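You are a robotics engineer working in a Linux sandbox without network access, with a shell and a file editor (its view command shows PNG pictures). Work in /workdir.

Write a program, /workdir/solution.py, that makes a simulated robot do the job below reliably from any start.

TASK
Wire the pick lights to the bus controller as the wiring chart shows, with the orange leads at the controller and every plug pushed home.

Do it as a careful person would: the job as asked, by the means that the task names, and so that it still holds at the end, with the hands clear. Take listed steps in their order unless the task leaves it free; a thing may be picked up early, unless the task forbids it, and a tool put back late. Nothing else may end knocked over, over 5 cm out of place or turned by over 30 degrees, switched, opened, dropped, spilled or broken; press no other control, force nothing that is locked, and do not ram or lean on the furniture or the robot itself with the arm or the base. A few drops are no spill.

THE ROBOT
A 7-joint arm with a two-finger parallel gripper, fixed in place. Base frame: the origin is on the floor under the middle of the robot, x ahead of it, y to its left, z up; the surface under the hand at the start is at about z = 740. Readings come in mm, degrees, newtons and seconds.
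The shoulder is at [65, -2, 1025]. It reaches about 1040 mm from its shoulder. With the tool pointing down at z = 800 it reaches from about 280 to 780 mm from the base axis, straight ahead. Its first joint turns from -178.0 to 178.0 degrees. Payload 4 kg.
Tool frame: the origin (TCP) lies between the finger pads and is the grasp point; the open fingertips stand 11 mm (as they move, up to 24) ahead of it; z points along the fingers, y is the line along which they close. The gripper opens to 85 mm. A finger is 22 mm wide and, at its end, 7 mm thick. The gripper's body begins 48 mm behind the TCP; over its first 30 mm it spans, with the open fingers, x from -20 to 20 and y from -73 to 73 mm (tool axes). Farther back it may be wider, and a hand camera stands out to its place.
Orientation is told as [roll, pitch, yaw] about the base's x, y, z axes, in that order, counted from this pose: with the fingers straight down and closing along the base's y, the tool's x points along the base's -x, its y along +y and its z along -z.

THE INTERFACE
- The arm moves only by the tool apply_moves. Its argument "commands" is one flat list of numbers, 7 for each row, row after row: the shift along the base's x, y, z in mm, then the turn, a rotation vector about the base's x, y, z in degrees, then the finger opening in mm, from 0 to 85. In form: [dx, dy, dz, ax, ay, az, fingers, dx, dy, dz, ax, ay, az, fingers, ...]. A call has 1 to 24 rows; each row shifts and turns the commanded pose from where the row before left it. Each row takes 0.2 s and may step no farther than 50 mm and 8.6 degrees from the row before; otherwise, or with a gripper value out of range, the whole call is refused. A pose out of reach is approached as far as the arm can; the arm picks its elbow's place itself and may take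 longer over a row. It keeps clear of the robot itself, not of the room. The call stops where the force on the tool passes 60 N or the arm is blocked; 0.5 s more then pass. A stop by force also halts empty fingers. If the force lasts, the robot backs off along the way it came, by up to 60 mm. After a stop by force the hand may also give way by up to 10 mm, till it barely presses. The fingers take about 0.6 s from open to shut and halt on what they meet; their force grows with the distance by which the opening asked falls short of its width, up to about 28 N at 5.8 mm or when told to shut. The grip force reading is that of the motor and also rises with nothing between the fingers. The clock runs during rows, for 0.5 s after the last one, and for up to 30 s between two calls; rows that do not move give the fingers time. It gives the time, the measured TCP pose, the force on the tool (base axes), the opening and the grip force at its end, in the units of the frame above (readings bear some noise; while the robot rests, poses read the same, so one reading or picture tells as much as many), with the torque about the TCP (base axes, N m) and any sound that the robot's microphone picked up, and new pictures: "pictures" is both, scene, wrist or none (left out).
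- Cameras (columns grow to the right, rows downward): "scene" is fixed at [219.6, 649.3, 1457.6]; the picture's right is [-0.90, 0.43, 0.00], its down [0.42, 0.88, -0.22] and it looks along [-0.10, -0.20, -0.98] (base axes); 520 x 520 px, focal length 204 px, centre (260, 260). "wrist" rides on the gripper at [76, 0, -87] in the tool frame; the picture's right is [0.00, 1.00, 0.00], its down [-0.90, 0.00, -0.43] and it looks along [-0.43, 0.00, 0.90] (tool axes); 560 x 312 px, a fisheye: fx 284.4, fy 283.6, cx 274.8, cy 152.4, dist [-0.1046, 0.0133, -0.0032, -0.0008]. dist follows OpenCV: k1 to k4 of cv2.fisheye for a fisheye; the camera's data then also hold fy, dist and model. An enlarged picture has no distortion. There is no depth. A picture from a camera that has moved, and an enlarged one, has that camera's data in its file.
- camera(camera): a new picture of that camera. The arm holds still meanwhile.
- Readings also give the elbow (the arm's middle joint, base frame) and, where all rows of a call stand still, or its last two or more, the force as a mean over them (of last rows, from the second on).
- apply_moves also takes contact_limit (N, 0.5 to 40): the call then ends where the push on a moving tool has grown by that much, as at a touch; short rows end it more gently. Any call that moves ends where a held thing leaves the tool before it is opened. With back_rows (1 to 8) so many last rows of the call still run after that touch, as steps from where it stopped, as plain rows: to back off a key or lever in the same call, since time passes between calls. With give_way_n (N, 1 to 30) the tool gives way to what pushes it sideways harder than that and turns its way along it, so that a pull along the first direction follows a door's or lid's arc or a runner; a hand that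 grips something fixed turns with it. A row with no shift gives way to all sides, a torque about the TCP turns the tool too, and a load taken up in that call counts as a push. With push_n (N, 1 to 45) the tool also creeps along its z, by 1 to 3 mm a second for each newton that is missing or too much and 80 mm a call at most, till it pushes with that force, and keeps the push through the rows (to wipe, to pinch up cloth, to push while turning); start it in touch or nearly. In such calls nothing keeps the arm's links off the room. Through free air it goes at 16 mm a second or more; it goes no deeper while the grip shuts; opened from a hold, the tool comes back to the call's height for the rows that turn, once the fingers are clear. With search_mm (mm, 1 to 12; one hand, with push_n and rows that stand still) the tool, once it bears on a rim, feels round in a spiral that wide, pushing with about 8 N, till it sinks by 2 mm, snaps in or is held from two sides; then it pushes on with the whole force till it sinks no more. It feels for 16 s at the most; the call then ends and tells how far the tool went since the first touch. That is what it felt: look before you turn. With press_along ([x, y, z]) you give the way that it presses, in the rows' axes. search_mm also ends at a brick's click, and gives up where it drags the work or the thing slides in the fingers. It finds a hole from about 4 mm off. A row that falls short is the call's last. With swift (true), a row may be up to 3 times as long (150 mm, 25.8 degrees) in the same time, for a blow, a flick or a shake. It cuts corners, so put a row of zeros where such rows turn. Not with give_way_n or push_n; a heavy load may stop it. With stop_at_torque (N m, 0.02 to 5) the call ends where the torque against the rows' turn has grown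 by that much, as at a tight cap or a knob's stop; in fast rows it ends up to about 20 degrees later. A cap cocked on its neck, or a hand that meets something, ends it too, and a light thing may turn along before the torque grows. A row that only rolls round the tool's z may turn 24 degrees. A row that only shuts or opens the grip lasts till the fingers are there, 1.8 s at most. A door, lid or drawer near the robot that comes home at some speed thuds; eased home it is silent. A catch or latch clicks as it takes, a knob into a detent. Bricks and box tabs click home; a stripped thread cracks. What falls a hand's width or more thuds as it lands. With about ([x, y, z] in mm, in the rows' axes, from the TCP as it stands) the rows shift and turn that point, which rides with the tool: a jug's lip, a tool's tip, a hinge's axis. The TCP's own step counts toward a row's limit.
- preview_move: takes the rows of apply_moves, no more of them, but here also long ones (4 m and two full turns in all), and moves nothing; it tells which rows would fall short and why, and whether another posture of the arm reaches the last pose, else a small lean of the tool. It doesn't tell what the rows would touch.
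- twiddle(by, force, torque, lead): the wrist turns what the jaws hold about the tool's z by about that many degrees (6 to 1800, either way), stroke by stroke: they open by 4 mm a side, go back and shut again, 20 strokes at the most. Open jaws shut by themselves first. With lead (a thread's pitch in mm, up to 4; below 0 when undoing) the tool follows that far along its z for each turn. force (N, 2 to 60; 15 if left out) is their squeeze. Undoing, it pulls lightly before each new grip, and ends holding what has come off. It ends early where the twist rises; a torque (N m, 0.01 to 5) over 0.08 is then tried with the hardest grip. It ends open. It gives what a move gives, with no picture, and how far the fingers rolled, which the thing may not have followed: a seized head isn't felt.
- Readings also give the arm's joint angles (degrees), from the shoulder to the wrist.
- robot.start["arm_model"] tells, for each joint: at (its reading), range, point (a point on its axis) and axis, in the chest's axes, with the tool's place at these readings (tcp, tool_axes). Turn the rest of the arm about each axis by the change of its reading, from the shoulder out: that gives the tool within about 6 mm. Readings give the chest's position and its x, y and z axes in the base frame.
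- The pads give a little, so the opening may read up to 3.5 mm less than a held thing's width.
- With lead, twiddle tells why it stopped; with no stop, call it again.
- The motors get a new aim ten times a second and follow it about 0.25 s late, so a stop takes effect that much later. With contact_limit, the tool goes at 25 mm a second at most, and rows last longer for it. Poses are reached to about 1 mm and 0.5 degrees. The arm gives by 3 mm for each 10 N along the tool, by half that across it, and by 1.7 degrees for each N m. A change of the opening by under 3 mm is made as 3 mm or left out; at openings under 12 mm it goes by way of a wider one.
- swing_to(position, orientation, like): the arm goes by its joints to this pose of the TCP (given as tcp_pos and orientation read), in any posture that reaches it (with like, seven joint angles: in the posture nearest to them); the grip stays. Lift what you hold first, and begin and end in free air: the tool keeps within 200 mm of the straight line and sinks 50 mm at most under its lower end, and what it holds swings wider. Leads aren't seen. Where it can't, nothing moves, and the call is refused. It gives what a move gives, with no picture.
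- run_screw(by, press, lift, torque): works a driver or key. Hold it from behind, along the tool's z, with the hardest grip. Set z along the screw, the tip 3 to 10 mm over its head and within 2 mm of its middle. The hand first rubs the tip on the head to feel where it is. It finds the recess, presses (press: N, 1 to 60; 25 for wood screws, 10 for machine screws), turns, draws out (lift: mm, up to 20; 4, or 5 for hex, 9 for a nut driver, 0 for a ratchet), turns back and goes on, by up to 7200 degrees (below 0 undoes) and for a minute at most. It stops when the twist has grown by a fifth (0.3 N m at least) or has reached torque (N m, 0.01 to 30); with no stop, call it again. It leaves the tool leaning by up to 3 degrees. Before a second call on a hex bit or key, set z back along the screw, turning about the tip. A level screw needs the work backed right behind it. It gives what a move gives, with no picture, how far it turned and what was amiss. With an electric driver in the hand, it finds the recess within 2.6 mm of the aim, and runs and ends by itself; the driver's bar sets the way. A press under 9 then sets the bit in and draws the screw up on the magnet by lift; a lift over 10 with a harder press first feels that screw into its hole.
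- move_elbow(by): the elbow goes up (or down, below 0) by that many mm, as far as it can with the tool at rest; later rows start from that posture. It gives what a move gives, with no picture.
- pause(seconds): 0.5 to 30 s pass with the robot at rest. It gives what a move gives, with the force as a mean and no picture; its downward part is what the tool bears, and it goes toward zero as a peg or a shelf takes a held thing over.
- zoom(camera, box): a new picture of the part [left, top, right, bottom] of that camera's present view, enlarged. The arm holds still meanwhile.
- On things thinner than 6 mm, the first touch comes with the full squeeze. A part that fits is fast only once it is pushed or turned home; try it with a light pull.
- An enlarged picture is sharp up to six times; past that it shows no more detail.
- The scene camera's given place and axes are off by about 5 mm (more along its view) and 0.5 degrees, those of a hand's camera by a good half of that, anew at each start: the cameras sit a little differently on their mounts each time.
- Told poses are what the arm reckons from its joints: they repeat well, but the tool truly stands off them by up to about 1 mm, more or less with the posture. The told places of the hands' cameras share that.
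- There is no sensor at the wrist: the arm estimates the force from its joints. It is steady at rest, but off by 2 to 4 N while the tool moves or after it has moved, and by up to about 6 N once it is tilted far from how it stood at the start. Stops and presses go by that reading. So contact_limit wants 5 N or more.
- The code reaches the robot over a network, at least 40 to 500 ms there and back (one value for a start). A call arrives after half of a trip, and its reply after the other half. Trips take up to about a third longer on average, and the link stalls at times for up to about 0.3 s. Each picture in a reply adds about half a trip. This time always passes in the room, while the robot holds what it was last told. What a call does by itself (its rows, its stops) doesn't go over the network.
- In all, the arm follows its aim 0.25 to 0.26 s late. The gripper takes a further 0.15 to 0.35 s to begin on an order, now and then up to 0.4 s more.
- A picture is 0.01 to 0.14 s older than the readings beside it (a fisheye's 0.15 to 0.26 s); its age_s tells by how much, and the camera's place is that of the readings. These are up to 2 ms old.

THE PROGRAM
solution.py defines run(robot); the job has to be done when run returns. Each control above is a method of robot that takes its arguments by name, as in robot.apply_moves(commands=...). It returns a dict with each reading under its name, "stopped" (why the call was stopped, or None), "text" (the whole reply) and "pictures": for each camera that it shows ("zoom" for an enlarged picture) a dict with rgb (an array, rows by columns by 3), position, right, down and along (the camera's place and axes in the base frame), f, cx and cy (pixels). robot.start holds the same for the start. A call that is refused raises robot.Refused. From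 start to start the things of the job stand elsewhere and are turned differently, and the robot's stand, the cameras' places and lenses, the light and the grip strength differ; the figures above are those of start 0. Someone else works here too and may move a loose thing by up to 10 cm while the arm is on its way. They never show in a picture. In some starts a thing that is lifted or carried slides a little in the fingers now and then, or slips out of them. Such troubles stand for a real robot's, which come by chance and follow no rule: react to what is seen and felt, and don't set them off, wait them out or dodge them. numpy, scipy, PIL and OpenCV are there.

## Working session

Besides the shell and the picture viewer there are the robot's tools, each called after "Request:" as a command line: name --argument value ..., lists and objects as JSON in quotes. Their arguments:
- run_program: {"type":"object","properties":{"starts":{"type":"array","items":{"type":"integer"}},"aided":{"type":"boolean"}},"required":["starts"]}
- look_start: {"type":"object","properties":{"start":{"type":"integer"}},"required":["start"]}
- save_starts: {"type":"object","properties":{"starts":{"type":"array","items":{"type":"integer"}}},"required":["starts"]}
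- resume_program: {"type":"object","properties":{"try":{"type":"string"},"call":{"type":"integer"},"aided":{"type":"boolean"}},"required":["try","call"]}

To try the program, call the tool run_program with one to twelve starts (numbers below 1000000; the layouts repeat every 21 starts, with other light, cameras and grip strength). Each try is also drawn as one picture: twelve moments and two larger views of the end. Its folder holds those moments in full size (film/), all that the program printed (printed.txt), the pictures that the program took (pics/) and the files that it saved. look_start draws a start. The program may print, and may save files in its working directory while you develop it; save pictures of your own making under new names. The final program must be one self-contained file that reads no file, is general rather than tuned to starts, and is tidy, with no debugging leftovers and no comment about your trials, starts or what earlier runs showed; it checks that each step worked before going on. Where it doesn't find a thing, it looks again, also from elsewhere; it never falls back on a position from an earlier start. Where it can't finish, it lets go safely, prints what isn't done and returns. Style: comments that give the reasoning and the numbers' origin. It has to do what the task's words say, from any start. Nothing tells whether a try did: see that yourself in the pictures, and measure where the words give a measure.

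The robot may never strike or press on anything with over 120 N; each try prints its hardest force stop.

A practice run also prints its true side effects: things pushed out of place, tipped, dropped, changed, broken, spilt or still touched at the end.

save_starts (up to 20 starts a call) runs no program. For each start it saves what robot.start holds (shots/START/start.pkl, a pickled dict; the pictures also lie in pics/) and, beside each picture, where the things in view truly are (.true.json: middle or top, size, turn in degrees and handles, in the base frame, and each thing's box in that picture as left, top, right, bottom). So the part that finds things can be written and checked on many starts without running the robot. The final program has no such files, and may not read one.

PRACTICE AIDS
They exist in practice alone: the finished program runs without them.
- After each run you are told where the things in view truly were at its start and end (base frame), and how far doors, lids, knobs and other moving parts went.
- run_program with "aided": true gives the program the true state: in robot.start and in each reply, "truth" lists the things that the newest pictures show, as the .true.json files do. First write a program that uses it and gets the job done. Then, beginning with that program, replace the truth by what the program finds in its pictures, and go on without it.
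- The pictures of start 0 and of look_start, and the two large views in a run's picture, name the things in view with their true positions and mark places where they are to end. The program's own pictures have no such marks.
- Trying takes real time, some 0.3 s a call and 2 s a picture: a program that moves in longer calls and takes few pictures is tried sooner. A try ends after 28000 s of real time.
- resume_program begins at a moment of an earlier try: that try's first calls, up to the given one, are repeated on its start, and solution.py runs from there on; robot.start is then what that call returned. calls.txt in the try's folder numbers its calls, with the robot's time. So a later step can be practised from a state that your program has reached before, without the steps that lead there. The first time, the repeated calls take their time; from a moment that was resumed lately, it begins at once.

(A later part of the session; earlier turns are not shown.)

```bash
cd /workdir && wc -l src/*.py && cat src/10_head.py src/30_arm.py
```

```text
   75 src/10_head.py
   94 src/20_view.py
  190 src/30_arm.py
  182 src/40_rail.py
   59 src/50_chart.py
  133 src/60_plug.py
  216 src/70_survey.py
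   76 src/72_space.py
   67 src/75_order.py
  133 src/80_hand.py
  405 src/90_job.py
 1630 total
"""Wire the pick lights to the bus controller as the wiring chart shows."""
import functools
import itertools

import cv2
import numpy as np
from scipy import ndimage
from scipy.optimize import least_squares, linear_sum_assignment
from scipy.spatial.transform import Rotation

UP = np.array([0.0, 0.0, 1.0])
BENCH_Z = 740.0                  # given with the task; the fit of the sockets may correct it
BENCH_DOUBT = 0.5
BENCH_DEPTH = 335.0              # from its front edge to the modules, measured in pictures

# The modules, in mm, measured in close-up pictures of the hardware.
MODULES = ("controller", "red", "yellow", "green", "blue", "white")   # left to right
MODULE_PITCH = 100.0
SOCKET_OFFSET = 23.0             # IN lies so far left of a module's middle, OUT right
SOCKET_HEIGHT = 36.0             # above the bench
LABEL_HEIGHT = 89.0              # middle of the coloured name strip

# Hue ranges in degrees after white balance, each centred on the paint's own hue. Orange
# reaches into yellow, as it turns that way when a picture is overexposed.
HUES = {"red": (-12, 12), "orange": (14, 58), "yellow": (43, 62),
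        "green": (112, 150), "teal": (162, 197), "blue": (207, 235)}
LEAD_COLOURS = ("orange", "teal")


class Trouble(Exception):
    """A step failed in a way that further tries will not mend."""


class Mishap(Exception):
    """A step failed; a fresh look and another try may mend it."""


def unit(v):
    return v / np.linalg.norm(v)


def heading(yaw):
    """The level unit vector at this angle (degrees) from the base's x."""
    return np.array([np.cos(np.radians(yaw)), np.sin(np.radians(yaw)), 0.0])


def bearing(v):
    return float(np.degrees(np.arctan2(v[1], v[0])))


def wrap(angle):
    return (angle + 180.0) % 360.0 - 180.0


def turned(rotvec):
    return Rotation.from_rotvec(rotvec, degrees=True).as_matrix()


def turn_between(a, b):
    """The rotation vector (degrees, base axes) that takes axes a to axes b."""
    return Rotation.from_matrix(b @ a.T).as_rotvec(degrees=True)


FINGERS_DOWN = np.diag([-1.0, 1.0, -1.0])


def axes_of(orientation):
    """The tool's axes (as columns) for a reading of roll, pitch and yaw."""
    return Rotation.from_euler("xyz", orientation, degrees=True).as_matrix() @ FINGERS_DOWN


def facing(yaw, lean=0.0):
    """Tool axes with the camera looking toward yaw and the fingers leaning that way."""
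    return axes_of([0.0, -lean, yaw])


# ---------------------------------------------------------------- the arm

class Chain:
    """The arm's kinematics, from the model that comes with the start readings."""

    def __init__(self, start):
        model = start["arm_model"]
        chest, axes = np.array(start["chest position"]), np.array(start["chest axes"])
        self.at = np.array(model["at"], float)
        self.limits = np.array(model["range"], float)
        self.points = chest + np.array(model["point"]) @ axes
        self.axes = np.array(model["axis"]) @ axes
        self.tcp = chest + np.array(model["tcp"]) @ axes
        self.tool = (np.array(model["tool_axes"]) @ axes).T
        self.shoulder, elbow, wrist = self.points[[1, 3, 5]]
        self.span = np.linalg.norm(elbow - self.shoulder) + np.linalg.norm(wrist - elbow)
        self.hand_length = np.linalg.norm(self.tcp - wrist)

    def forward(self, joints):
        """The TCP, the tool's axes, and each joint's point and axis."""
        steps = turned(self.axes * (np.asarray(joints) - self.at)[:, None])
        rot, shift, points, axes = np.eye(3), np.zeros(3), [], []
        for step, point, axis in zip(steps, self.points, self.axes):
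            points.append(rot @ point + shift)
            axes.append(rot @ axis)
            shift = shift + rot @ (point - step @ point)
            rot = rot @ step
        return rot @ self.tcp + shift, rot @ self.tool, np.array(points), np.array(axes)

    def track(self, joints, position, tool, steps=12):
        """The joints after a straight move made, as the robot does, with least joint motion."""
        joints = np.array(joints, float)
        for left in range(steps, 0, -1):
            tcp, now, points, axes = self.forward(joints)
            jacobian = np.vstack([np.cross(axes, tcp - points).T / 300, axes.T])
            wish = np.r_[(position - tcp) / 300, np.radians(turn_between(now, tool))] / left
            damped = jacobian @ jacobian.T + 1e-3 * np.eye(6)
            joints += np.degrees(jacobian.T @ np.linalg.solve(damped, wish))
        return joints

    def swivel(self, joints):
        """How far (degrees) the elbow is swung to the right of its highest place, and the
        radius of its circle as far as that bears on its height."""
        shoulder, elbow, wrist = self.forward(joints)[2][[1, 3, 5]]
        line = unit(wrist - shoulder)
        top = unit(UP - line * line[2])
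        up, right = (elbow - shoulder) @ top, (elbow - shoulder) @ np.cross(line, top)
        return np.degrees(np.arctan2(right, up)), np.hypot(right, up) * top[2]

    def slack(self, position, tool):
        """How many mm the arm could still stretch at this pose."""
        wrist = position - self.hand_length * tool[:, 2]
        return self.span - np.linalg.norm(wrist - self.shoulder)


class Arm:
    """Moves the tool to poses in the base frame and takes the hand camera's pictures."""

    # With the elbow swung out this far (degrees), all work poses are clear of the joints' limits.
    # It goes to the right, as the robot's mast stands on the left.
    SWIVEL = 47.0

    def __init__(self, robot):
        self.robot = robot
        self.chain = Chain(robot.start)
        self.opening = 85.0
        self.fault = np.zeros(6)
        self.sounds = ""
        self.note(robot.start)
        self.lens = robot.start["pictures"]["wrist"]
        self.gain = colour_cast(np.asarray(self.lens["rgb"], np.float32) / 255)
        view = View(self.lens)
        self.mount = self.tool.T @ (view.origin - self.position), self.tool.T @ view.axes

    def note(self, reply):
        self.reply = reply
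        self.sounds += "".join(line for line in reply["text"].splitlines() if "heard" in line)
        self.position = np.array(reply["tcp_pos"], float)
        self.tool = axes_of(reply["orientation"])
        self.force = np.array(reply["force"], float)
        self.width = reply["gripper_width"]
        self.joints = np.array(reply["joint angles"], float)
        return reply

    def heard(self, sound):
        """Whether there was such a sound since this was last asked."""
        there = sound in self.sounds
        self.sounds = self.sounds.replace(sound, "")
        return there

    def off(self, position, tool=None):
        """How far the tool is from a pose, with a degree counted as a mm."""
        turn = 0 if tool is None else np.linalg.norm(turn_between(self.tool, tool))
        return max(np.linalg.norm(self.position - position), turn)

    def rows(self, rows, **options):
        """Runs rows of shift, turn and opening; a stop ends them."""
        for first in range(0, len(rows), 24):
            flat = [float(x) for row in rows[first:first + 24] for x in row]
            if self.note(self.robot.apply_moves(commands=flat, **options))["stopped"]:
                break
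        return self.reply

    def row(self, shift=(0, 0, 0), turn=(0, 0, 0)):
        return [*shift, *turn, self.opening]

    def path(self, *poses, step=45.0, **options):
        """Straight moves through the poses, each a position or a (position, axes) pair."""
        rows, position, tool = [], self.position, self.tool
        for pose in poses:
            goal, axes = pose if isinstance(pose, tuple) else (pose, tool)
            shift, turn = goal - position, turn_between(tool, axes)
            count = int(max(np.linalg.norm(shift) / step, np.linalg.norm(turn) / 8)) + 1
            rows += [self.row(shift / count, turn / count)] * count
            position, tool = goal, axes
        return self.rows(rows + [self.row()], **options)

    def travel(self, position, tool, **options):
        """A long straight move. The elbow drifts on the way, so it is first set such that
        it is swung out by about the wanted angle on average."""
        now, radius = self.chain.swivel(self.joints)
        then, _ = self.chain.swivel(self.chain.track(self.joints, position, tool))
        if now > 0 and not (30 < then < 68 and now > 25):
            goal = np.clip(self.SWIVEL - (then - now) / 2, 30, 75)
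            rise = radius * (np.cos(np.radians(goal)) - np.cos(np.radians(now)))
            if abs(rise) > 10:
                try:
                    self.note(self.robot.move_elbow(by=float(rise)))
                except self.robot.Refused:
                    pass        # the robot then picks the elbow's place itself
        return self.path((position, tool), **options)

    def grip(self, opening):
        self.opening = float(opening)
        return self.rows([self.row()])

    def flip_wrist(self):
        """As the arm starts, joint 7 is at its end stop just where the camera faces the
        modules. With the wrist flipped it is in mid range there. The flip goes by way of a
        straight wrist, high and close to the base."""
        azimuth = min(bearing(self.position - self.chain.shoulder), 50)
        for joints in ([azimuth, 0, 0, 115, 0, 10, self.joints[6]],
                       [azimuth, 0, 0, 115, -115, -8, 0],
                       [azimuth - 35, 32, -75, 105, -115, -55, -40]):
            for nudge in range(8):      # the robot's planner may refuse one pose and take the next
                like = np.array(joints, float) + nudge * np.array([0, 0, 0, -0.5, 0, 0, 0.7])
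                tcp, tool, _, _ = self.chain.forward(like)
                angles = Rotation.from_matrix(tool @ FINGERS_DOWN).as_euler("xyz", degrees=True)
                try:
                    self.note(self.robot.swing_to(position=tcp.tolist(), like=like.tolist(),
                                                  orientation=angles.tolist()))
                    break
                except self.robot.Refused:
                    continue

    def camera_pose(self, eye, tool):
        """The tool pose that puts the camera at eye."""
        return eye - tool @ self.mount[0], tool

    def look(self):
        return View(self.robot.camera(camera="wrist")["pictures"]["wrist"], self.fault, self.gain)

    def zoom(self, points):
        """An enlarged picture that takes in these points."""
        axes = self.tool @ self.mount[1]
        lens = dict(self.lens, position=self.position + self.tool @ self.mount[0],
                    right=axes[:, 0], down=axes[:, 1], along=axes[:, 2])
        uv = View(lens, self.fault).pixels(np.reshape(points, (-1, 3)))
        size = np.array(self.lens["rgb"].shape[1::-1])
        middle = np.clip((uv.min(0) + uv.max(0)) / 2, 12, size - 12)
        half = np.maximum(np.ptp(uv, axis=0) / 2, 12)
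        box = np.r_[np.maximum(middle - half, 0), np.minimum(middle + half, size)]
        reply = self.robot.zoom(camera="wrist", box=[int(round(x)) for x in box])
        return View(reply["pictures"]["zoom"], self.fault, self.gain)

    def look_down(self, point, yaw, height, half, back=0.0, aside=0.0):
        """An enlarged picture of the bench for half mm round a point, from as nearly above it
        as the arm reaches, or from so far back and aside. The fingers hide what lies over 34
        degrees ahead of their own direction, so they are made to point at the point."""
        inward = heading(bearing(self.chain.shoulder - point))
        for nearer, slant in ((0, 7), (40, 7), (70, 12), (90, 20), (120, 28), (160, 37)):
            behind = max(back, height * np.tan(np.radians(slant)))
            eye = (point + height * UP + nearer * inward
                   - behind * heading(yaw) + aside * heading(yaw + 90))
            pose = self.camera_pose(eye, facing(yaw, np.degrees(np.arctan2(behind, height)) - 2))
            if self.chain.slack(*pose) > 20:
                break
        self.travel(*pose)
        return self.zoom([point + side * half * heading(yaw + 90) for side in (-1, 1)])
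```

```bash
cd /workdir && cat src/90_job.py
```

```text
# ---------------------------------------------------------------- the job

HOME_GAP = 1.0           # pictures tell how far a plug stands out to about half of this
FIRM_PUSH = 20.0         # twice the friction of a latched plug
GIVE = 0.55              # mm by which the arm yields to each newton of a level push


class Job:
    def __init__(self, arm, rail, links):
        self.arm, self.rail, self.links = arm, rail, links
        self.colours = {socket: colour for *ends, colour in links for socket in ends}
        self.other_end = {ends[k]: ends[1 - k] for *ends, _ in links for k in (0, 1)}
        self.seated = {}        # socket: colour of the plug in it
        self.doubtful = set()   # sockets that need a look
        self.standing_out = {}  # socket: whether its plug was last seen short of home
        self.pushed = []        # sockets whose plug was pushed from behind, once for each time
        self.loose = []         # the plugs on the bench, as last seen
        self.pairs = []         # the plugs that share a cable, as last seen
        self.failures = []      # places where a plug could not be taken
        self.dragged = []       # where leads were gripped and dragged since a plug was last taken
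        self.held = None        # the plug between the fingers, in the tool's axes

    # -- looking

    def open_sockets(self, colour):
        return [s for s in range(12) if self.colours[s] == colour and s not in self.seated]

    def others(self, plug):
        seated = [seated_plug(self.rail, *entry) for entry in self.seated.items()]
        return seated + [p for p in self.loose if np.linalg.norm((p.centre - plug.centre)[:2]) > 12]

    def survey(self, attempt):
        """Finds the loose plugs from up to three places above the bench, which differ from
        attempt to attempt. Gives the pictures."""
        arm, rail = self.arm, self.rail
        ahead, aside = ((-150, 0), (-90, 135), (-220, -135), (-60, -70), (-240, 70))[attempt % 5]
        stations = np.array([270.0, 0.0, -270.0]) + aside
        known = [rail.place(plug.centre)[1] for plug in self.loose]
        wanted = {min(stations, key=lambda s: abs(s - left)) for left in known}
        if attempt:
            wanted = set(stations)
        side = np.sign(rail.place(arm.position)[1])
        tops, found = [], {colour: [] for colour in LEAD_COLOURS}
        for left in sorted(stations, key=lambda s: (s not in wanted, -side * s)):
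            view = arm.look_down(rail.point(ahead, left, 0), rail.yaw, 380, 280)
            tops.append(TopView(view, rail, self.seated))
            for colour in LEAD_COLOURS:
                for plug, sureness in find_plugs(tops[-1], colour):
                    steep = unit(view.origin - plug.centre)[2]
                    if rail.place(plug.centre)[0] > -BENCH_DEPTH - 60:
                        found[colour] = distinct(found[colour] + [(plug, sureness * steep ** 2)])
            wanted.discard(left)
            if not wanted and all(sum(sureness > 0.5 for _, sureness in found[c])
                                  >= len(self.open_sockets(c)) for c in LEAD_COLOURS):
                break
        self.loose = [plug for c in LEAD_COLOURS for plug, _ in found[c][:len(self.open_sockets(c))]]
        return tops

    def next_step(self, tops):
        """The plug to take next and its socket. A lead with one end in is finished first."""
        rail, leads, mates, pairs = self.rail, [], [], []
        for colour in LEAD_COLOURS:
            loose = [plug for plug in self.loose if plug.colour == colour]
            if not loose:
                continue
            waiting = [s for s in self.open_sockets(colour) if self.other_end[s] in self.seated]
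            ends = [seated_plug(rail, self.other_end[s], colour) for s in waiting] + loose
            ranked = rank_pairings(tops, ends, len(waiting + self.open_sockets(colour)), self.pairs)
            for i, j in next(way for _, way in ranked if all(j >= len(waiting) for _, j in way)):
                if j < len(ends):
                    pairs.append((ends[i], ends[j]))
                if i < len(waiting) and j < len(ends):
                    mates.append((ends[j], waiting[i]))
                elif len(waiting) <= i < len(ends):     # an unseen end comes out when it is pulled
                    leads.append((ends[i], ends[j if j < len(ends) else i]))
        self.pairs = pairs
        if mates:
            return min(mates, key=lambda mate: self.failed_at(mate[0]))
        if not leads:
            raise Mishap("no loose plug is in sight")

        @functools.lru_cache(None)
        def awkward(plug):
            view = max((top.view for top in tops), key=lambda v: unit(v.origin - plug.centre)[2])
            return self.failed_at(plug) / 2 + (
                is_covered(view, plug)
                or choose_lean(self.arm.chain, rail, plug, self.others(plug)) is None)

        links = [link for link in self.links if self.seated.keys().isdisjoint(link[:2])]
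        return plan_order(rail, leads, links, awkward)

    def failed_at(self, plug):
        return sum(np.linalg.norm((plug.centre - place)[:2]) < 10 for place in self.failures)

    def find_again(self, plug):
        """A close picture from above, and the plug as it shows there."""
        view = self.arm.look_down(plug.centre, self.rail.yaw, 250, 150)
        top = TopView(view, self.rail, self.seated)
        for found, _ in find_plugs(top, plug.colour):
            if np.linalg.norm(found.centre - plug.centre) < 15:
                return top, found
        body = plane_grid(plug.centre, *plug.axes.T[:2], range(-12, 13, 4), range(-6, 7, 3))
        if (view.sample(view.tint(plug.colour), body) > 0.2).mean() < 0.5:
            raise Mishap("the plug is no longer where it was seen")
        return top, plug

    def look_round(self, plug, mate):
        """The plug's surroundings, from three pictures that take in its whole lead."""
        rail = self.rail
        ends = [end.points([-90, 0, 0]) for end in (plug, mate or plug)]
        ahead, left, _ = rail.place(np.mean(ends, 0))
        middle = rail.point(np.clip(ahead, -170, -100), left, 0)
        side = 125 * np.sign(rail.place(self.arm.position)[1] - left + 0.1)
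        views = [self.arm.look_down(middle, rail.yaw, 350, 240, back, aside)
                 for back, aside in ((0, 0), (180, side), (180, -side))]
        return Surroundings(views, rail, middle, plug, mate, self.others(plug))

    def gaps(self, pair):
        """For the four sockets of a pair of modules: how far each plug stands out from home, or
        None where there is none. Unless all are plainly seen, a second picture is taken."""
        arm, rail, middle = self.arm, self.rail, module_left(2 * pair + 0.5)
        best = {socket: (0.0, None) for socket in range(4 * pair, 4 * pair + 4)}
        for back, aside, lean in ((110, 0, 8), (160, -50 * np.sign(middle + 1), 22)):
            eye = rail.point(-back, middle + aside, 250)
            arm.travel(*arm.camera_pose(eye, facing(rail.yaw, lean)))
            view = arm.zoom(rail.box([-50, 0], [middle - 95, middle + 95], [SOCKET_HEIGHT]))
            for socket, fit in fit_seated(view, rail, {s: self.colours[s] for s in best}).items():
                best[socket] = max(best[socket], fit, key=lambda fit: fit[0])
            if min(share for share, _ in best.values()) > 0.7:
                break
        return {socket: gap for socket, (_, gap) in best.items()}

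    def inspect(self):
        """Looks at the doubtful sockets, and pushes home any plug that stands out. Even a latched
        plug creeps out by a few mm, and silently, if a finger brushes its cable."""
        pair = min(self.doubtful) // 4
        gaps = self.gaps(pair)
        self.doubtful -= gaps.keys()
        for socket, gap in gaps.items():
            self.seated.pop(socket, None)
            if gap is not None:
                self.seated[socket] = self.colours[socket]
                self.standing_out[socket] = gap > HOME_GAP
        for socket in gaps.keys() & self.seated.keys():
            if self.standing_out[socket] and self.pushed.count(socket) < 4:
                self.pushed.append(socket)
                self.doubtful.add(socket)
                self.push_from_behind(socket, gaps[socket])

    # -- moves

    def approach(self, position, tool, opening=PICK_OPENING):
        """Comes to the hovering place before a grasp pose, from above."""
        hover = position - HOVER * tool[:, 2]
        above = np.r_[hover[:2], max(hover[2], self.rail.bench + 150)]
        self.arm.opening = opening
        self.arm.travel(above, tool)
        self.arm.path((hover, tool))
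        if self.arm.off(hover, tool) > 6:
            raise Mishap("the arm did not reach the place")

    def lower_and_grip(self, position, tool):
        arm = self.arm
        arm.path((position - 45 * tool[:, 2], tool), position - 24 * tool[:, 2], step=25)
        arm.path((position, tool), step=5, contact_limit=9)
        if arm.off(position) > 4:
            raise Mishap("the fingers came down on something")
        arm.grip(0)

    def let_go(self):
        """Opens the fingers, no wider than is needed, and draws them back along themselves."""
        arm = self.arm
        self.held = None
        if arm.opening == 0:
            arm.grip(PICK_OPENING if arm.width > 8 else CABLE_OPENING)
        rise = self.rail.bench + 135 - arm.position[2]
        if rise > 0:
            arm.path(arm.position + rise * arm.tool[:, 2] / arm.tool[2, 2], step=20)

    def shift_lead(self, around, plug, anchor):
        """Drags a plug out into the open. Tells whether there was a way to do that."""
        arm = self.arm
        plan = plan_shift(arm.chain, around, plug, self.others(plug), anchor, self.dragged)
        if plan is None:
            return False
        start, end, opening = plan
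        self.dragged.append(start[0] + FINGERTIP * start[1][:, 2])
        self.approach(*start, opening)
        self.lower_and_grip(*start)
        # A seated plug comes out at about 12 N: the drag is slow and ends at half of that.
        if arm.width > 1:
            arm.path(start[0] + 5 * UP, (end[0] + 2 * UP, end[1]), end, step=3.5, contact_limit=6.5)
        self.let_go()
        return True

    def pick(self, top, plug, lean, along):
        """Takes a plug from the bench by its flanks, so far ahead of its middle. Without along,
        its surroundings have not been looked into, and it must lie free. Tells whether
        something may lie over its front."""
        arm, rail = self.arm, self.rail
        self.approach(*grasp_pose(plug.centre, plug.yaw, lean, rail.bench + 2))
        view = arm.zoom(plug.points(SIGNS * [50, 50, 0]))
        seen, share = locate(view, plug, top.view.origin)
        if share < 0.5 or (along is not None and np.linalg.norm((seen.centre - plug.centre)[:2]) > 12):
            raise Mishap("the plug is no longer where it was seen")
        if along is None and is_covered(view, seen):
            raise Mishap("a cable lies over the plug")
        floor = rail.bench + (2.0 if strays(view, seen, -20, 16, 25) < 10 else OVER_CABLE)
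        self.lower_and_grip(*grasp_pose(seen.points([along or 0, 0, 0]), seen.yaw, lean,
                                        max(floor, seen.centre[2] - 6)))
        if abs(arm.width - 2 * BODY[1]) > 1.5:
            raise Mishap(f"the fingers shut to {arm.width:.1f} mm, which is not a plug's width")
        # The flat pads centre the plug and square it; only its pitch stays as it was.
        forward = unit(arm.tool.T @ seen.axes[:, 0] * [1, 0, 1])
        self.held = Plug(seen.colour, (seen.centre - arm.position) @ arm.tool * [1, 0, 1],
                         np.c_[forward, [0, 1, 0], np.cross(forward, [0, 1, 0])])
        return strays(view, seen, 8, 45, 11) > 10

    def in_hand(self):
        arm, held = self.arm, self.held
        return Plug(held.colour, arm.position + arm.tool @ held.centre, arm.tool @ held.axes)

    def pose_for(self, centre, axes=None):
        """The tool pose that puts the held plug there: with these axes, or else square to the face."""
        tool = (turned(self.rail.yaw * UP) if axes is None else axes) @ self.held.axes.T
        return centre - tool @ self.held.centre, tool

    def check_hold(self):
        if abs(self.arm.width - 2 * BODY[1]) > 3:
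            self.held = None
            raise Mishap("the plug slipped out of the fingers")

    def measure_hold(self):
        """Finds the held plug in a picture. Between the pads it can only slide and pitch."""
        arm, guess = self.arm, self.in_hand()
        view = arm.zoom(guess.points(SIGNS * [38, 22, 10]))
        slips = itertools.product((0, -7, 7), [0], (0, -6), [0], (0, 15, -15), [0])
        plug, share = best_fit(view, map(guess.moved, np.array(list(slips))), (4, 1, 3, 1, 10, 1))
        if share < 0.55:
            raise Mishap("the plug was not seen between the fingers")
        self.held = Plug(plug.colour, (plug.centre - arm.position) @ arm.tool, arm.tool.T @ plug.axes)

    def carry(self, socket, tip_covered):
        """Brings the held plug in front of a socket, with its tip 12 mm from the face. If
        something lies over its tip, it is first drawn back from under that."""
        arm, rail, plug = self.arm, self.rail, self.in_hand()
        drawn = plug.centre + 4 * UP - (26 if tip_covered else 4) * heading(plug.yaw)
        ahead, left, _ = rail.place(drawn)
        lifted = rail.point(min(ahead, -60), left, CARRY_HEIGHT)
        arm.path(self.pose_for(drawn, plug.axes), self.pose_for(lifted, plug.axes), step=15)
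        self.check_hold()
        arm.travel(*self.pose_for(rail.point(-65, socket_left(socket), CARRY_HEIGHT)), step=20)
        self.check_hold()
        before = rail.socket(socket) - (TIP[0] + 12) * rail.ahead
        arm.path(self.pose_for(before + 25 * UP), self.pose_for(before), step=12)
        self.check_hold()

    def press(self, travel):
        """Goes so far toward the face, and on by steps till the latch has snapped and the push
        is firm, or nothing gives. The arm is then relaxed, or it would spring forward once it
        lets go. Tells whether the latch snapped."""
        arm, ahead = self.arm, self.rail.ahead
        arm.heard("snap")
        aim, latched = arm.position @ ahead, False
        for push in (travel + 11 * GIVE, 4, 4, 4):
            count = int(push / 3.5) + 1
            arm.rows([arm.row(push / count * ahead)] * count + [arm.row()])
            aim += push
            latched |= arm.heard("snap")
            firm = latched and -arm.force @ ahead > FIRM_PUSH
            if firm or arm.reply["stopped"] or (self.held is not None and not self.entered()):
                break
        arm.rows([arm.row(-np.clip(aim - arm.position @ ahead - 1, 0, 20) * ahead), arm.row()])
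        return latched

    def entered(self):
        """Whether the held plug's tip is deep enough in a socket to stay there."""
        return self.rail.place(self.in_hand().points([TIP[0], 0, 0]))[0] > 4

    def insert(self, socket):
        """Pushes the held plug into the socket in front of it. Tells whether it latched. A plug
        that meets the rim may slide in the fingers, so only a picture tells where it is then."""
        arm, rail = self.arm, self.rail
        home = seated_plug(rail, socket, self.held.colour)
        for higher in (0.3, 0.3, 1.3, -0.7):
            self.measure_hold()
            at_latch = self.pose_for(home.centre - 5 * rail.ahead)
            if arm.chain.slack(*at_latch) < 8 or not has_room(rail, at_latch, []):
                raise Mishap("the plug has slid too far in the fingers")
            arm.path(self.pose_for(home.centre - 16 * rail.ahead + higher * UP), step=8)
            self.check_hold()
            if self.press(16):
                return True
            self.measure_hold()
            if self.entered():
                return False
            arm.path(arm.position - 12 * rail.ahead, step=8)
            self.check_hold()
        raise Mishap("the plug did not enter the socket")

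    def push_from_behind(self, socket, gap):
        """Where friction is too weak to latch a plug: with the fingers shut on the boot, their
        edges bear on the back of the body."""
        arm, rail = self.arm, self.rail
        boot = rail.socket(socket) - (gap + 2 * BODY[0] + FINGER_HALF_WIDTH + 2) * rail.ahead
        poses = [grasp_pose(boot, rail.yaw, lean, boot[2] - 8) for lean in (5, 12, 20, 30)]
        pose = next((pose for pose in poses if arm.chain.slack(*pose) > 30), poses[-1])
        self.approach(*pose)
        self.lower_and_grip(*pose)
        self.press(gap + 2)
        self.let_go()

    def set_down(self, place):
        """Lays a held plug on the bench again, so that it does not fall."""
        arm, rail = self.arm, self.rail
        ahead, left, _ = rail.place(place)
        spot, _ = self.pose_for(rail.point(min(ahead, -70), left, BODY[2] + 3), self.in_hand().axes)
        clear = arm.position - 15 * rail.ahead
        arm.path(clear, clear - 10 * rail.ahead + 30 * UP, spot + (CARRY_HEIGHT - 10) * UP, step=20)
        arm.path(spot, step=5, contact_limit=8)

    def plug_in(self, plug, socket):
        """One try at a plug: it goes into its socket, or is dragged to where it can be taken.
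        After three drags, or where none is possible, it is taken as it lies."""
        mate = next((pair[1 - pair.index(plug)] for pair in self.pairs if plug in pair), None)
        top, plug = self.find_again(plug)
        lean, along = choose_lean(self.arm.chain, self.rail, plug, self.others(plug), socket), None
        if lean is None or is_covered(top.view, plug) or self.failed_at(plug):
            around = self.look_round(plug, mate)
            room, along = max(
                (min(around.room(plug.points([x, 0, 0]), plug.yaw, PICK_OPENING, True), 4), x)
                for x in (0, -7))
            blocked = (room < 1 or self.failed_at(plug) > 1) and len(self.dragged) % 4 < 3
            anchored = mate is not None and self.other_end[socket] in self.seated
            anchor = mate.points([BOOT[1][0], 0, 0]) if anchored else None
            if (lean is None or blocked) and self.shift_lead(around, plug, anchor):
                return
        if lean is None:
            raise Mishap("there is no room to take the plug")
        self.dragged = []
        self.carry(socket, self.pick(top, plug, lean, along))
        self.doubtful.add(socket)
        if self.insert(socket):
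            self.doubtful.discard(socket)
        self.seated[socket] = plug.colour
        self.let_go()

    def wire(self):
        """Plugs in lead by lead, with a fresh look at the bench before each plug, and ends with
        a look at all sockets."""
        attempt, checked = 0, False
        for _ in range(70):
            plug = None
            try:
                if self.arm.heard("pop"):           # a plug was pulled out
                    self.doubtful.update(self.seated)
                if len(self.seated) == 12 and not checked:
                    self.doubtful.update(self.seated)
                checked = len(self.seated) == 12
                if self.doubtful:
                    self.inspect()
                    continue
                if checked:
                    return
                tops = self.survey(attempt)
                attempt = 0 if len(self.loose) + len(self.seated) == 12 else attempt + 1
                if attempt % 5 == 2:                # a missing plug may be in its socket
                    self.doubtful.update(range(12))
                if attempt == 0 or attempt > 2:
                    plug, socket = self.next_step(tops)
                    self.plug_in(plug, socket)
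            except (Mishap, self.arm.robot.Refused):
                if plug is not None:
                    self.failures.append(plug.centre)
                if self.held is not None:
                    self.set_down(plug.centre)
                self.let_go()
        raise Trouble("the plugs could not all be put in")

    def stand_clear(self):
        self.let_go()
        self.arm.travel(self.rail.point(-170, 0, 280), facing(self.rail.yaw, 10))


def run(robot):
    arm = Arm(robot)
    first_view = View(arm.lens, gain=arm.gain)
    try:
        arm.flip_wrist()
        rail = measure_rail(arm, find_rail(arm, first_view))
        job = Job(arm, rail, read_chart(arm, rail))
    except Trouble as trouble:
        print(f"Nothing is wired: {trouble}.")
        return
    try:
        job.wire()
    except Trouble as trouble:
        print(f"Not finished: {trouble}.")
    job.stand_clear()
    faults = [f"{socket_name(s)} has no plug" for s in range(12) if s not in job.seated]
    faults += [f"{socket_name(s)} may not be home" for s in job.seated
               if job.standing_out.get(s, True)]
    print("; ".join(faults) or "All six leads are in as the chart shows, and every plug is home.")
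```

```bash
cd /workdir && cat src/40_rail.py src/50_chart.py src/80_hand.py
```

```text
# ---------------------------------------------------------------- the row of modules

class Rail:
    """The modules' front face. The origin is midway along the row of sockets; ahead points
    into the face and left along the row. Sockets count from the left: 2 m is module m's IN
    and 2 m + 1 its OUT."""

    def __init__(self, origin, yaw):
        self.origin, self.yaw = np.array(origin, float), float(yaw)
        self.ahead, self.left = heading(yaw), heading(yaw + 90)
        self.bench = self.origin[2] - SOCKET_HEIGHT

    def point(self, ahead, left, height):
        """A point so far beyond the face, along the row, and above the bench."""
        return self.origin + ahead * self.ahead + left * self.left + (height - SOCKET_HEIGHT) * UP

    def place(self, point):
        """The inverse of point."""
        d = np.asarray(point) - self.origin
        return np.stack([d @ self.ahead, d @ self.left, d @ UP + SOCKET_HEIGHT], -1)

    def socket(self, index):
        return self.point(0, socket_left(index), SOCKET_HEIGHT)

    def box(self, aheads, lefts, heights):
        return np.array([self.point(*p) for p in itertools.product(aheads, lefts, heights)])


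def module_left(module):
    return (2.5 - module) * MODULE_PITCH


def socket_left(index):
    return module_left(index // 2) + (-SOCKET_OFFSET if index % 2 else SOCKET_OFFSET)


def socket_name(index):
    return f"{MODULES[index // 2]} {'OUT' if index % 2 else 'IN'}"


def rail_from_labels(view):
    """A rough place of the rail from the red, yellow, green and blue strips, and how many of
    the four agree with it. Other things have these colours too, but not in a row at this pitch."""
    level = (BENCH_Z + LABEL_HEIGHT) * UP
    blobs = []
    for module in range(1, 5):
        count, labels = cv2.connectedComponents(np.uint8(view.tint(MODULES[module]) > 0.75))
        for label in range(1, count):
            uv = np.argwhere(labels == label)[:, ::-1]
            if len(uv) < 20 or view.rays(uv)[:, 2].max() > -0.15:
                continue
            spots = view.on_plane(uv, level)[:, :2]
            long_way = np.linalg.eigh(np.cov(spots.T))[1]
            low, high = (spots @ long_way).min(0), (spots @ long_way).max(0)
            middle = long_way @ (low + high) / 2
            if 12 < high[1] - low[1] < 130 and np.linalg.norm(middle) < 1200:
                blobs.append((module, middle, high[1] - low[1]))
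    best, best_score = None, 0.0
    for (m1, p1, _), (m2, p2, _) in itertools.combinations(blobs, 2):
        if m1 == m2 or abs(np.linalg.norm(p1 - p2) - MODULE_PITCH * (m2 - m1)) > 50:
            continue
        left = unit(p1 - p2)
        middle = (p1 + p2 - left * (module_left(m1) + module_left(m2))) / 2
        chosen = {}
        for module, spot, length in blobs:
            miss = np.linalg.norm(spot - middle - left * module_left(module))
            worth = 1 + min(length, 94) / 94 - miss / 100       # a whole strip beats a button
            if miss < 50 and worth > chosen.get(module, (0,))[0]:
                chosen[module] = (worth, spot)
        score = sum(worth for worth, _ in chosen.values())
        if score > best_score and len(chosen) > 1 and left[1] * middle[0] > left[0] * middle[1]:
            best, best_score = chosen, score
    if best is None:
        return None, 0
    left, middle = np.polyfit([module_left(m) for m in best], [s for _, s in best.values()], 1)
    return Rail([*middle, BENCH_Z + SOCKET_HEIGHT], bearing(left) - 90), len(best)


def find_rail(arm, first_view):
    """Finds the modules to within a few mm, looking round if they are not in view."""
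    rail, _ = rail_from_labels(first_view)
    azimuth = bearing(arm.position)
    turns = [0, -35, 35, -70, 70, -105]
    for _ in range(10):
        aimed = rail
        if aimed is None and not turns:
            break
        if aimed is None:
            yaw = azimuth + turns.pop(0)
            arm.travel(450 * heading(yaw) + 1080 * UP, facing(yaw, 15))
        else:
            arm.travel(*arm.camera_pose(aimed.point(-230, 0, 330), facing(aimed.yaw, 25)))
        rail, agreeing = rail_from_labels(arm.look())
        if agreeing == 4 and aimed is not None and abs(wrap(rail.yaw - aimed.yaw)) < 8 \
                and np.linalg.norm(rail.origin - aimed.origin) < 50:
            return rail
    raise Trouble("the modules were not found")


def find_rim(view, rail, socket, reach):
    """The pixel of a socket's middle, found by its thin pale rim within reach mm of where it
    is expected, or None. The face is first drawn straight on, at 8 pixels to the mm."""
    scale, half = 8, np.array([6.75, 5.25])         # the rim's line is 13.5 by 10.5 mm
    xs, ys = (np.arange(-int(h * scale), int(h * scale) + 1) / scale for h in half + reach + 1)
    middle = rail.socket(socket)
    if not view.shows(plane_grid(middle, rail.left, UP, xs[[0, -1]] / 2, ys[[0, -1]] / 2)).all():
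        return None
    face = view.sample(view.rgb.min(2), plane_grid(middle, rail.left, UP, xs, ys))
    lines = cv2.morphologyEx(face, cv2.MORPH_TOPHAT, np.ones((15, 15), np.uint8))
    lines = cv2.GaussianBlur(np.minimum(lines, 0.4), (0, 0), 2.0)
    w, h = np.round(half * scale).astype(int)
    level, upright = cv2.blur(lines, (2 * w - 7, 1)), cv2.blur(lines, (1, 2 * h - 7))
    sides = np.array([level[:-2 * h, w:-w], level[2 * h:, w:-w],
                      upright[h:-h, :-2 * w], upright[h:-h, 2 * w:]])
    score = np.sqrt(np.maximum(sides, 0)).sum(0) + 4 * np.sqrt(np.maximum(sides.min(0), 0))
    row, col = np.unravel_index(score.argmax(), score.shape)
    if sides[:, row, col].min() < 0.035:
        return None
    row, col = ndimage.center_of_mass(np.maximum(score - 0.95 * score.max(), 0))
    return view.pixels(middle + (xs[w] + col / scale) * rail.left + (ys[h] + row / scale) * UP)


def fit_rail(sightings, rail):
    """The rail's pose and the camera's offset on its mount that best explain the sightings
    (picture, socket, pixel), and each sighting's miss in mm."""
    def build(x):
        return Rail(rail.origin + x[:3], rail.yaw + x[3]), x[4:]

    def misses(x):
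        trial, fault = build(x)
        out = []
        for picture, socket, pixel in sightings:
            view, point = View(picture, fault), trial.socket(socket)
            out.append(np.cross(view.rays(pixel), point - view.origin))
        return np.array(out)

    def residuals(x):
        # The arm's poses are good to about 0.5 mm, the mount to about 2 mm and 0.3 degrees.
        return np.r_[misses(x).ravel() / 0.5, x[4:7] / 2.0, x[7:] / 0.3,
                     (build(x)[0].bench - BENCH_Z) / BENCH_DOUBT]

    x = least_squares(residuals, np.zeros(10), loss="soft_l1", f_scale=2.0).x
    return *build(x), np.linalg.norm(misses(x), axis=1)


def rail_from_rims(close_ups, rail, reach):
    """How many rims in the close-ups (picture, module) agree on a pose of the rail, that pose,
    and the camera's offset."""
    sightings = [(view.picture, socket, find_rim(view, rail, socket, reach))
                 for view, module in close_ups for socket in (2 * module, 2 * module + 1)]
    sightings = [sighting for sighting in sightings if sighting[2] is not None]
    while len(sightings) >= 6:
        fitted, fault, misses = fit_rail(sightings, rail)
        if misses.max() < 1.5:
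            return len(sightings), fitted, fault
        del sightings[misses.argmax()]
    return 0, rail, None


def measure_rail(arm, rail):
    """The rail's exact pose, from close-ups of its sockets. They are taken from different sides
    and heights, so that the camera's offset on its mount comes out as well."""
    for _ in range(2):
        close_ups = []
        for module, turn, lean, back, high in (
                (0, 0, 20, 170, 150), (0, 30, 20, 170, 150), (2, -30, 20, 170, 150),
                (2, 0, 0, 130, 200), (3, 0, 40, 200, 125), (3, 30, 20, 170, 150),
                (5, -30, 20, 170, 150), (5, 0, 20, 170, 150)):
            eye = rail.point(0, module_left(module), high) - back * heading(rail.yaw + turn)
            arm.travel(*arm.camera_pose(eye, facing(rail.yaw + turn, lean)))
            box = rail.box([0], module_left(module) + np.array([-50, 50]), [10, 60])
            close_ups.append((arm.zoom(box), module))
        # The strips tell the distance least well. A wider search would take letters for rims.
        guesses = [Rail(rail.origin + shift * rail.ahead, rail.yaw) for shift in (0, -14, 14)]
        _, rail, _ = max((rail_from_rims(close_ups, guess, 12) for guess in guesses),
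                         key=lambda result: result[0])
        agreeing, rail, fault = rail_from_rims(close_ups, rail, 8)
        if agreeing >= 12:
            arm.fault = fault
            return rail
    raise Trouble("the sockets could not be located")

# ---------------------------------------------------------------- the chart

def read_diagram(view, rail):
    """The chart's connections as (OUT socket, IN socket, colour), or None.

    The diagram shows the modules in a row, and each lead as a line that goes down from one
    socket, across, and up to the other. Its coloured headings give its place and scale;
    lengths below are in units of the headings' pitch."""
    slope = 0.5 * rail.ahead + 0.866 * UP           # the board leans back by 30 degrees
    grid = plane_grid(rail.point(145, 0, 101), -rail.left, slope,
                      np.arange(-260, 260, 0.5), np.arange(330, -30, -0.5))
    flat = {c: view.sample(np.float32(view.tint(c) > 0.45), grid) for c in HUES}
    headings = []
    for colour in MODULES[1:5]:
        solid = cv2.morphologyEx((flat[colour] > 0.5).astype(np.uint8), cv2.MORPH_CLOSE,
                                 np.ones((9, 9), np.uint8))
        count, _, stats, _ = cv2.connectedComponentsWithStats(solid)
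        if count < 2:
            return None
        x, y, w, h, _ = stats[1 + stats[1:, 4].argmax()]
        headings.append([x + (w - 1) / 2, y + (h - 1) / 2])
    across, origin = np.polyfit(range(1, 5), headings, 1)
    if np.abs(origin + np.outer(range(1, 5), across) - headings).max() > 0.08 * abs(across[0]):
        return None
    down = np.array([-across[1], across[0]])
    step, top = 0.01, 0.8                           # the lines leave the modules at 0.76
    xs, ys = np.arange(-0.5, 5.5, step), np.arange(top, 3.2, step)
    uv = (origin + xs[None, :, None] * across + ys[:, None, None] * down).astype(np.float32)
    columns = [int(round((s // 2 + (0.226 if s % 2 else -0.226) + 0.5) / step)) for s in range(12)]
    scores = np.zeros((2, 6, 6))
    for k, colour in enumerate(LEAD_COLOURS):
        ink = cv2.remap(flat[colour], uv[..., 0], uv[..., 1], cv2.INTER_LINEAR)
        upright, level = cv2.dilate(ink, np.ones((1, 13))), cv2.dilate(ink, np.ones((5, 1)))
        for source, target in itertools.permutations(range(6), 2):
            a, b = sorted((columns[2 * source + 1], columns[2 * target]))
            for y in range(10, len(ys) - 30):
                drawn = min(upright[:y, a].mean(), upright[:y, b].mean(), level[y, a:b].mean())
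                # a line that only passes this level goes on below it
                beyond = max(upright[y + 8:y + 22, c].mean() for c in (a, b))
                scores[k, source, target] = max(scores[k, source, target], drawn - beyond)
    sources, targets = linear_sum_assignment(-scores.max(0))
    if scores.max(0)[sources, targets].min() < 0.5:
        return None
    links = [(2 * int(s) + 1, 2 * int(t), LEAD_COLOURS[scores[:, s, t].argmax()])
             for s, t in zip(sources, targets)]
    at_controller = all((colour == "orange") == (min(a, b) < 2) for a, b, colour in links)
    return links if at_controller else None


def read_chart(arm, rail):
    corners = np.r_[rail.box([145], [-215, 215], [100]), rail.box([285], [-215, 215], [345])]
    for back, left, height in ((200, 0, 365), (170, 40, 340), (240, -40, 380), (200, 0, 300)):
        arm.travel(*arm.camera_pose(rail.point(-back, left, height), facing(rail.yaw, 54)))
        links = read_diagram(arm.zoom(corners), rail)
        if links:
            return links
    raise Trouble("the chart could not be read")



# ---------------------------------------------------------------- room for the hand

FINGERTIP = 24.0         # how far the nearly shut fingers' ends stand ahead of the TCP
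FINGER_HALF_WIDTH = 11.0
FINGER_THICKNESS = 7.0
PICK_OPENING = 28.0      # 4.5 mm of play on either side of a plug
CABLE_OPENING = 15.0     # and as much on either side of a cable
HOVER = 75.0             # the hand looks at a plug from so far back along the fingers
OVER_CABLE = 5.5         # fingers that stop at this height clear a cable lying on the bench
CARRY_HEIGHT = 70.0      # of a carried plug: over the seated ones, whose tops are at 44


def block(xs, ys, zs, spacing):
    """Points that fill a box and its mirror image in y."""
    ticks = [np.linspace(a, b, int((b - a) / spacing) + 2) for a, b in (xs, ys, zs)]
    points = np.array(list(itertools.product(*ticks)))
    return np.r_[points, points * [1, -1, 1]]


# The hand in the tool's axes: finger ends, finger joints, links, body, wrist and camera.
HAND = np.concatenate([
    block((-11, 11), (PICK_OPENING / 2, PICK_OPENING / 2 + 7), (5, FINGERTIP), 7),
    block((-11, 11), (PICK_OPENING / 2, PICK_OPENING / 2 + 14), (-14, 5), 8),
    block((-20, 20), (PICK_OPENING / 2, PICK_OPENING / 2 + 30), (-48, -14), 15),
    block((-20, 20), (0, 70), (-78, -44), 25),
    block((-45, 45), (0, 45), (-200, -78), 45),
    block((55, 97), (0, 25), (-110, -80), 25)])


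def grasp_pose(point, yaw, lean, floor):
    """The tool pose whose fingers stand on either side of a point, with their lowest corner at
    the height floor."""
    tool = facing(yaw, lean)
    ends = np.r_[point[:2], floor + FINGER_HALF_WIDTH * abs(tool[2, 0])]
    return ends - FINGERTIP * tool[:, 2], tool


def has_room(rail, pose, plugs):
    """Whether the hand can come to a pose along its fingers without touching the modules (100
    high), their buttons (112), the duct and the chart behind them, or one of these plugs."""
    position, tool = pose
    points = np.concatenate([position + (HAND - [0, 0, back]) @ tool.T for back in (0, 35, HOVER)])
    ahead, left, height = rail.place(points).T
    over_rail = np.abs(left) < 303 + 90 * (ahead > 35)
    if np.any(over_rail & (ahead > -3) & (height < 104 + 18 * (ahead > 10))) or ahead.max() > 130:
        return False
    low = points[height < 60]
    return not any(np.all(np.abs((low - plug.centre) @ plug.axes) < [28, *(BODY[1:] + 1.5)], 1).any()
                   for plug in plugs if np.linalg.norm(plug.centre - position) < 150)


def choose_lean(chain, rail, plug, others, socket=None):
    """The least lean at which the hand can take a plug, and reach the socket with it, or None.
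    It needs 12 degrees to clear the modules; past 36 its camera comes too near the bench."""
    if abs(wrap(plug.yaw - rail.yaw)) > 105:
        return None
    for spare, lean in itertools.product((35, 12), range(12, 37, 4)):
        poses = [grasp_pose(plug.centre, plug.yaw, lean, plug.centre[2] - 6)]
        if socket is not None:
            seat = seated_plug(rail, socket, plug.colour).centre
            poses.append(grasp_pose(seat, rail.yaw, lean, seat[2] - 6))
        if min(chain.slack(*pose) for pose in poses) > spare and has_room(rail, poses[0], others):
            return lean
    return None


def body_moves(around, plug):
    """Ways to move a plug held by its body, as (grip, its yaw, the opening, where the grip goes,
    its turn, the length of cable left behind it, cost)."""
    square = np.clip(wrap(around.rail.yaw - plug.yaw), -100, 100)
    for along in (0, -12, 12):
        grip = plug.points([along, 0, 0])
        room = around.room(grip, plug.yaw, PICK_OPENING, raised=True)
        for way, far, turn in itertools.product(range(0, 360, 30), (30, 55, 85), (0, square)):
            if room > 1:
                yield (grip, plug.yaw, PICK_OPENING, grip + far * heading(way), turn,
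                       CABLE_LENGTH - 15, 2 * max(6 - room, 0) + 0.3 * abs(along))


def cable_moves(around, plug):
    """Like body_moves, for a grip on the cable. The plug then trails behind like a cart."""
    cable = around.cable[:32]
    for k in range(2, len(cable) - 1):
        grip, yaw = cable[k], bearing(cable[k - 1] - cable[k + 1])
        room, rod = around.room(grip, yaw, CABLE_OPENING), bearing(plug.centre - grip)
        for aside, far in itertools.product(range(-80, 81, 20), (35, 55, 80, 110)):
            goal = grip - far * heading(rod + aside)
            if room > 1 and (k % 2 == 0 or room < 8):
                yield (grip, yaw, CABLE_OPENING, goal, wrap(bearing(plug.centre - goal) - rod),
                       CABLE_LENGTH - TRACE_STEP * k,
                       2 * max(10 - room, 0) + 0.5 * k + 0.05 * abs(aside))


def plan_shift(chain, around, plug, others, anchor, tried):
    """How to bring a plug to where it can be taken: the tool poses at which to grip its lead
    and to let go, and the opening; or None. anchor is where the cable leaves a seated plug, or
    None; tried are the grips that have not helped so far."""
    rail, ranked = around.rail, []
    for grip, yaw, opening, goal, turn, slack, cost in itertools.chain(body_moves(around, plug),
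                                                                       cable_moves(around, plug)):
        after = Plug.lying(plug.colour, goal + turned(turn * UP) @ (plug.centre - grip),
                           plug.yaw + turn)
        ahead, left, _ = rail.place([grip, goal, after.centre]).T
        if ahead[2] < -BENCH_DEPTH + 55 or ahead[0] < -BENCH_DEPTH or abs(left[2]) > 480 \
                or np.linalg.norm(goal[:2]) < 300:
            continue
        # The stiff cable needs about 25 mm more than the straight line.
        if anchor is not None and np.linalg.norm(goal - anchor) > slack - 25:
            continue
        # A seated cable has little to give, so the fingers had better not take one along.
        way = lookup(around.clearance[False], around.cells(np.linspace(grip, goal, 12))[1:, :2])
        cost += (0.06 * np.linalg.norm(goal - grip) + 0.1 * abs(wrap(after.yaw - rail.yaw))
                 + 3 * max(opening / 2 + 4 - way.min(), 0)
                 - 1.5 * min(around.room(after.centre, after.yaw, PICK_OPENING), 22)
                 + 15 * sum(np.linalg.norm((grip - place)[:2]) < 10 for place in tried))
        ranked.append((cost, grip, yaw, opening, goal, turn, after))
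    ranked.sort(key=lambda move: move[0])
    for strict in (True, False):
        for _, grip, yaw, opening, goal, turn, after in ranked[:200]:
            if strict and choose_lean(chain, rail, after, others) is None:
                continue
            if abs(wrap(yaw + turn / 2 - rail.yaw)) > 90:
                yaw += 180
            floor = rail.bench + (0.5 if opening == CABLE_OPENING else OVER_CABLE)
            for lean in (0, 12, 24, 32, -12):
                start = grasp_pose(grip, yaw, lean, floor)
                end = grasp_pose(goal, yaw + turn, lean, floor + 3)
                if min(chain.slack(*start), chain.slack(*end)) > 12 \
                        and has_room(rail, start, others) and has_room(rail, end, others):
                    return start, end, opening
    return None
```

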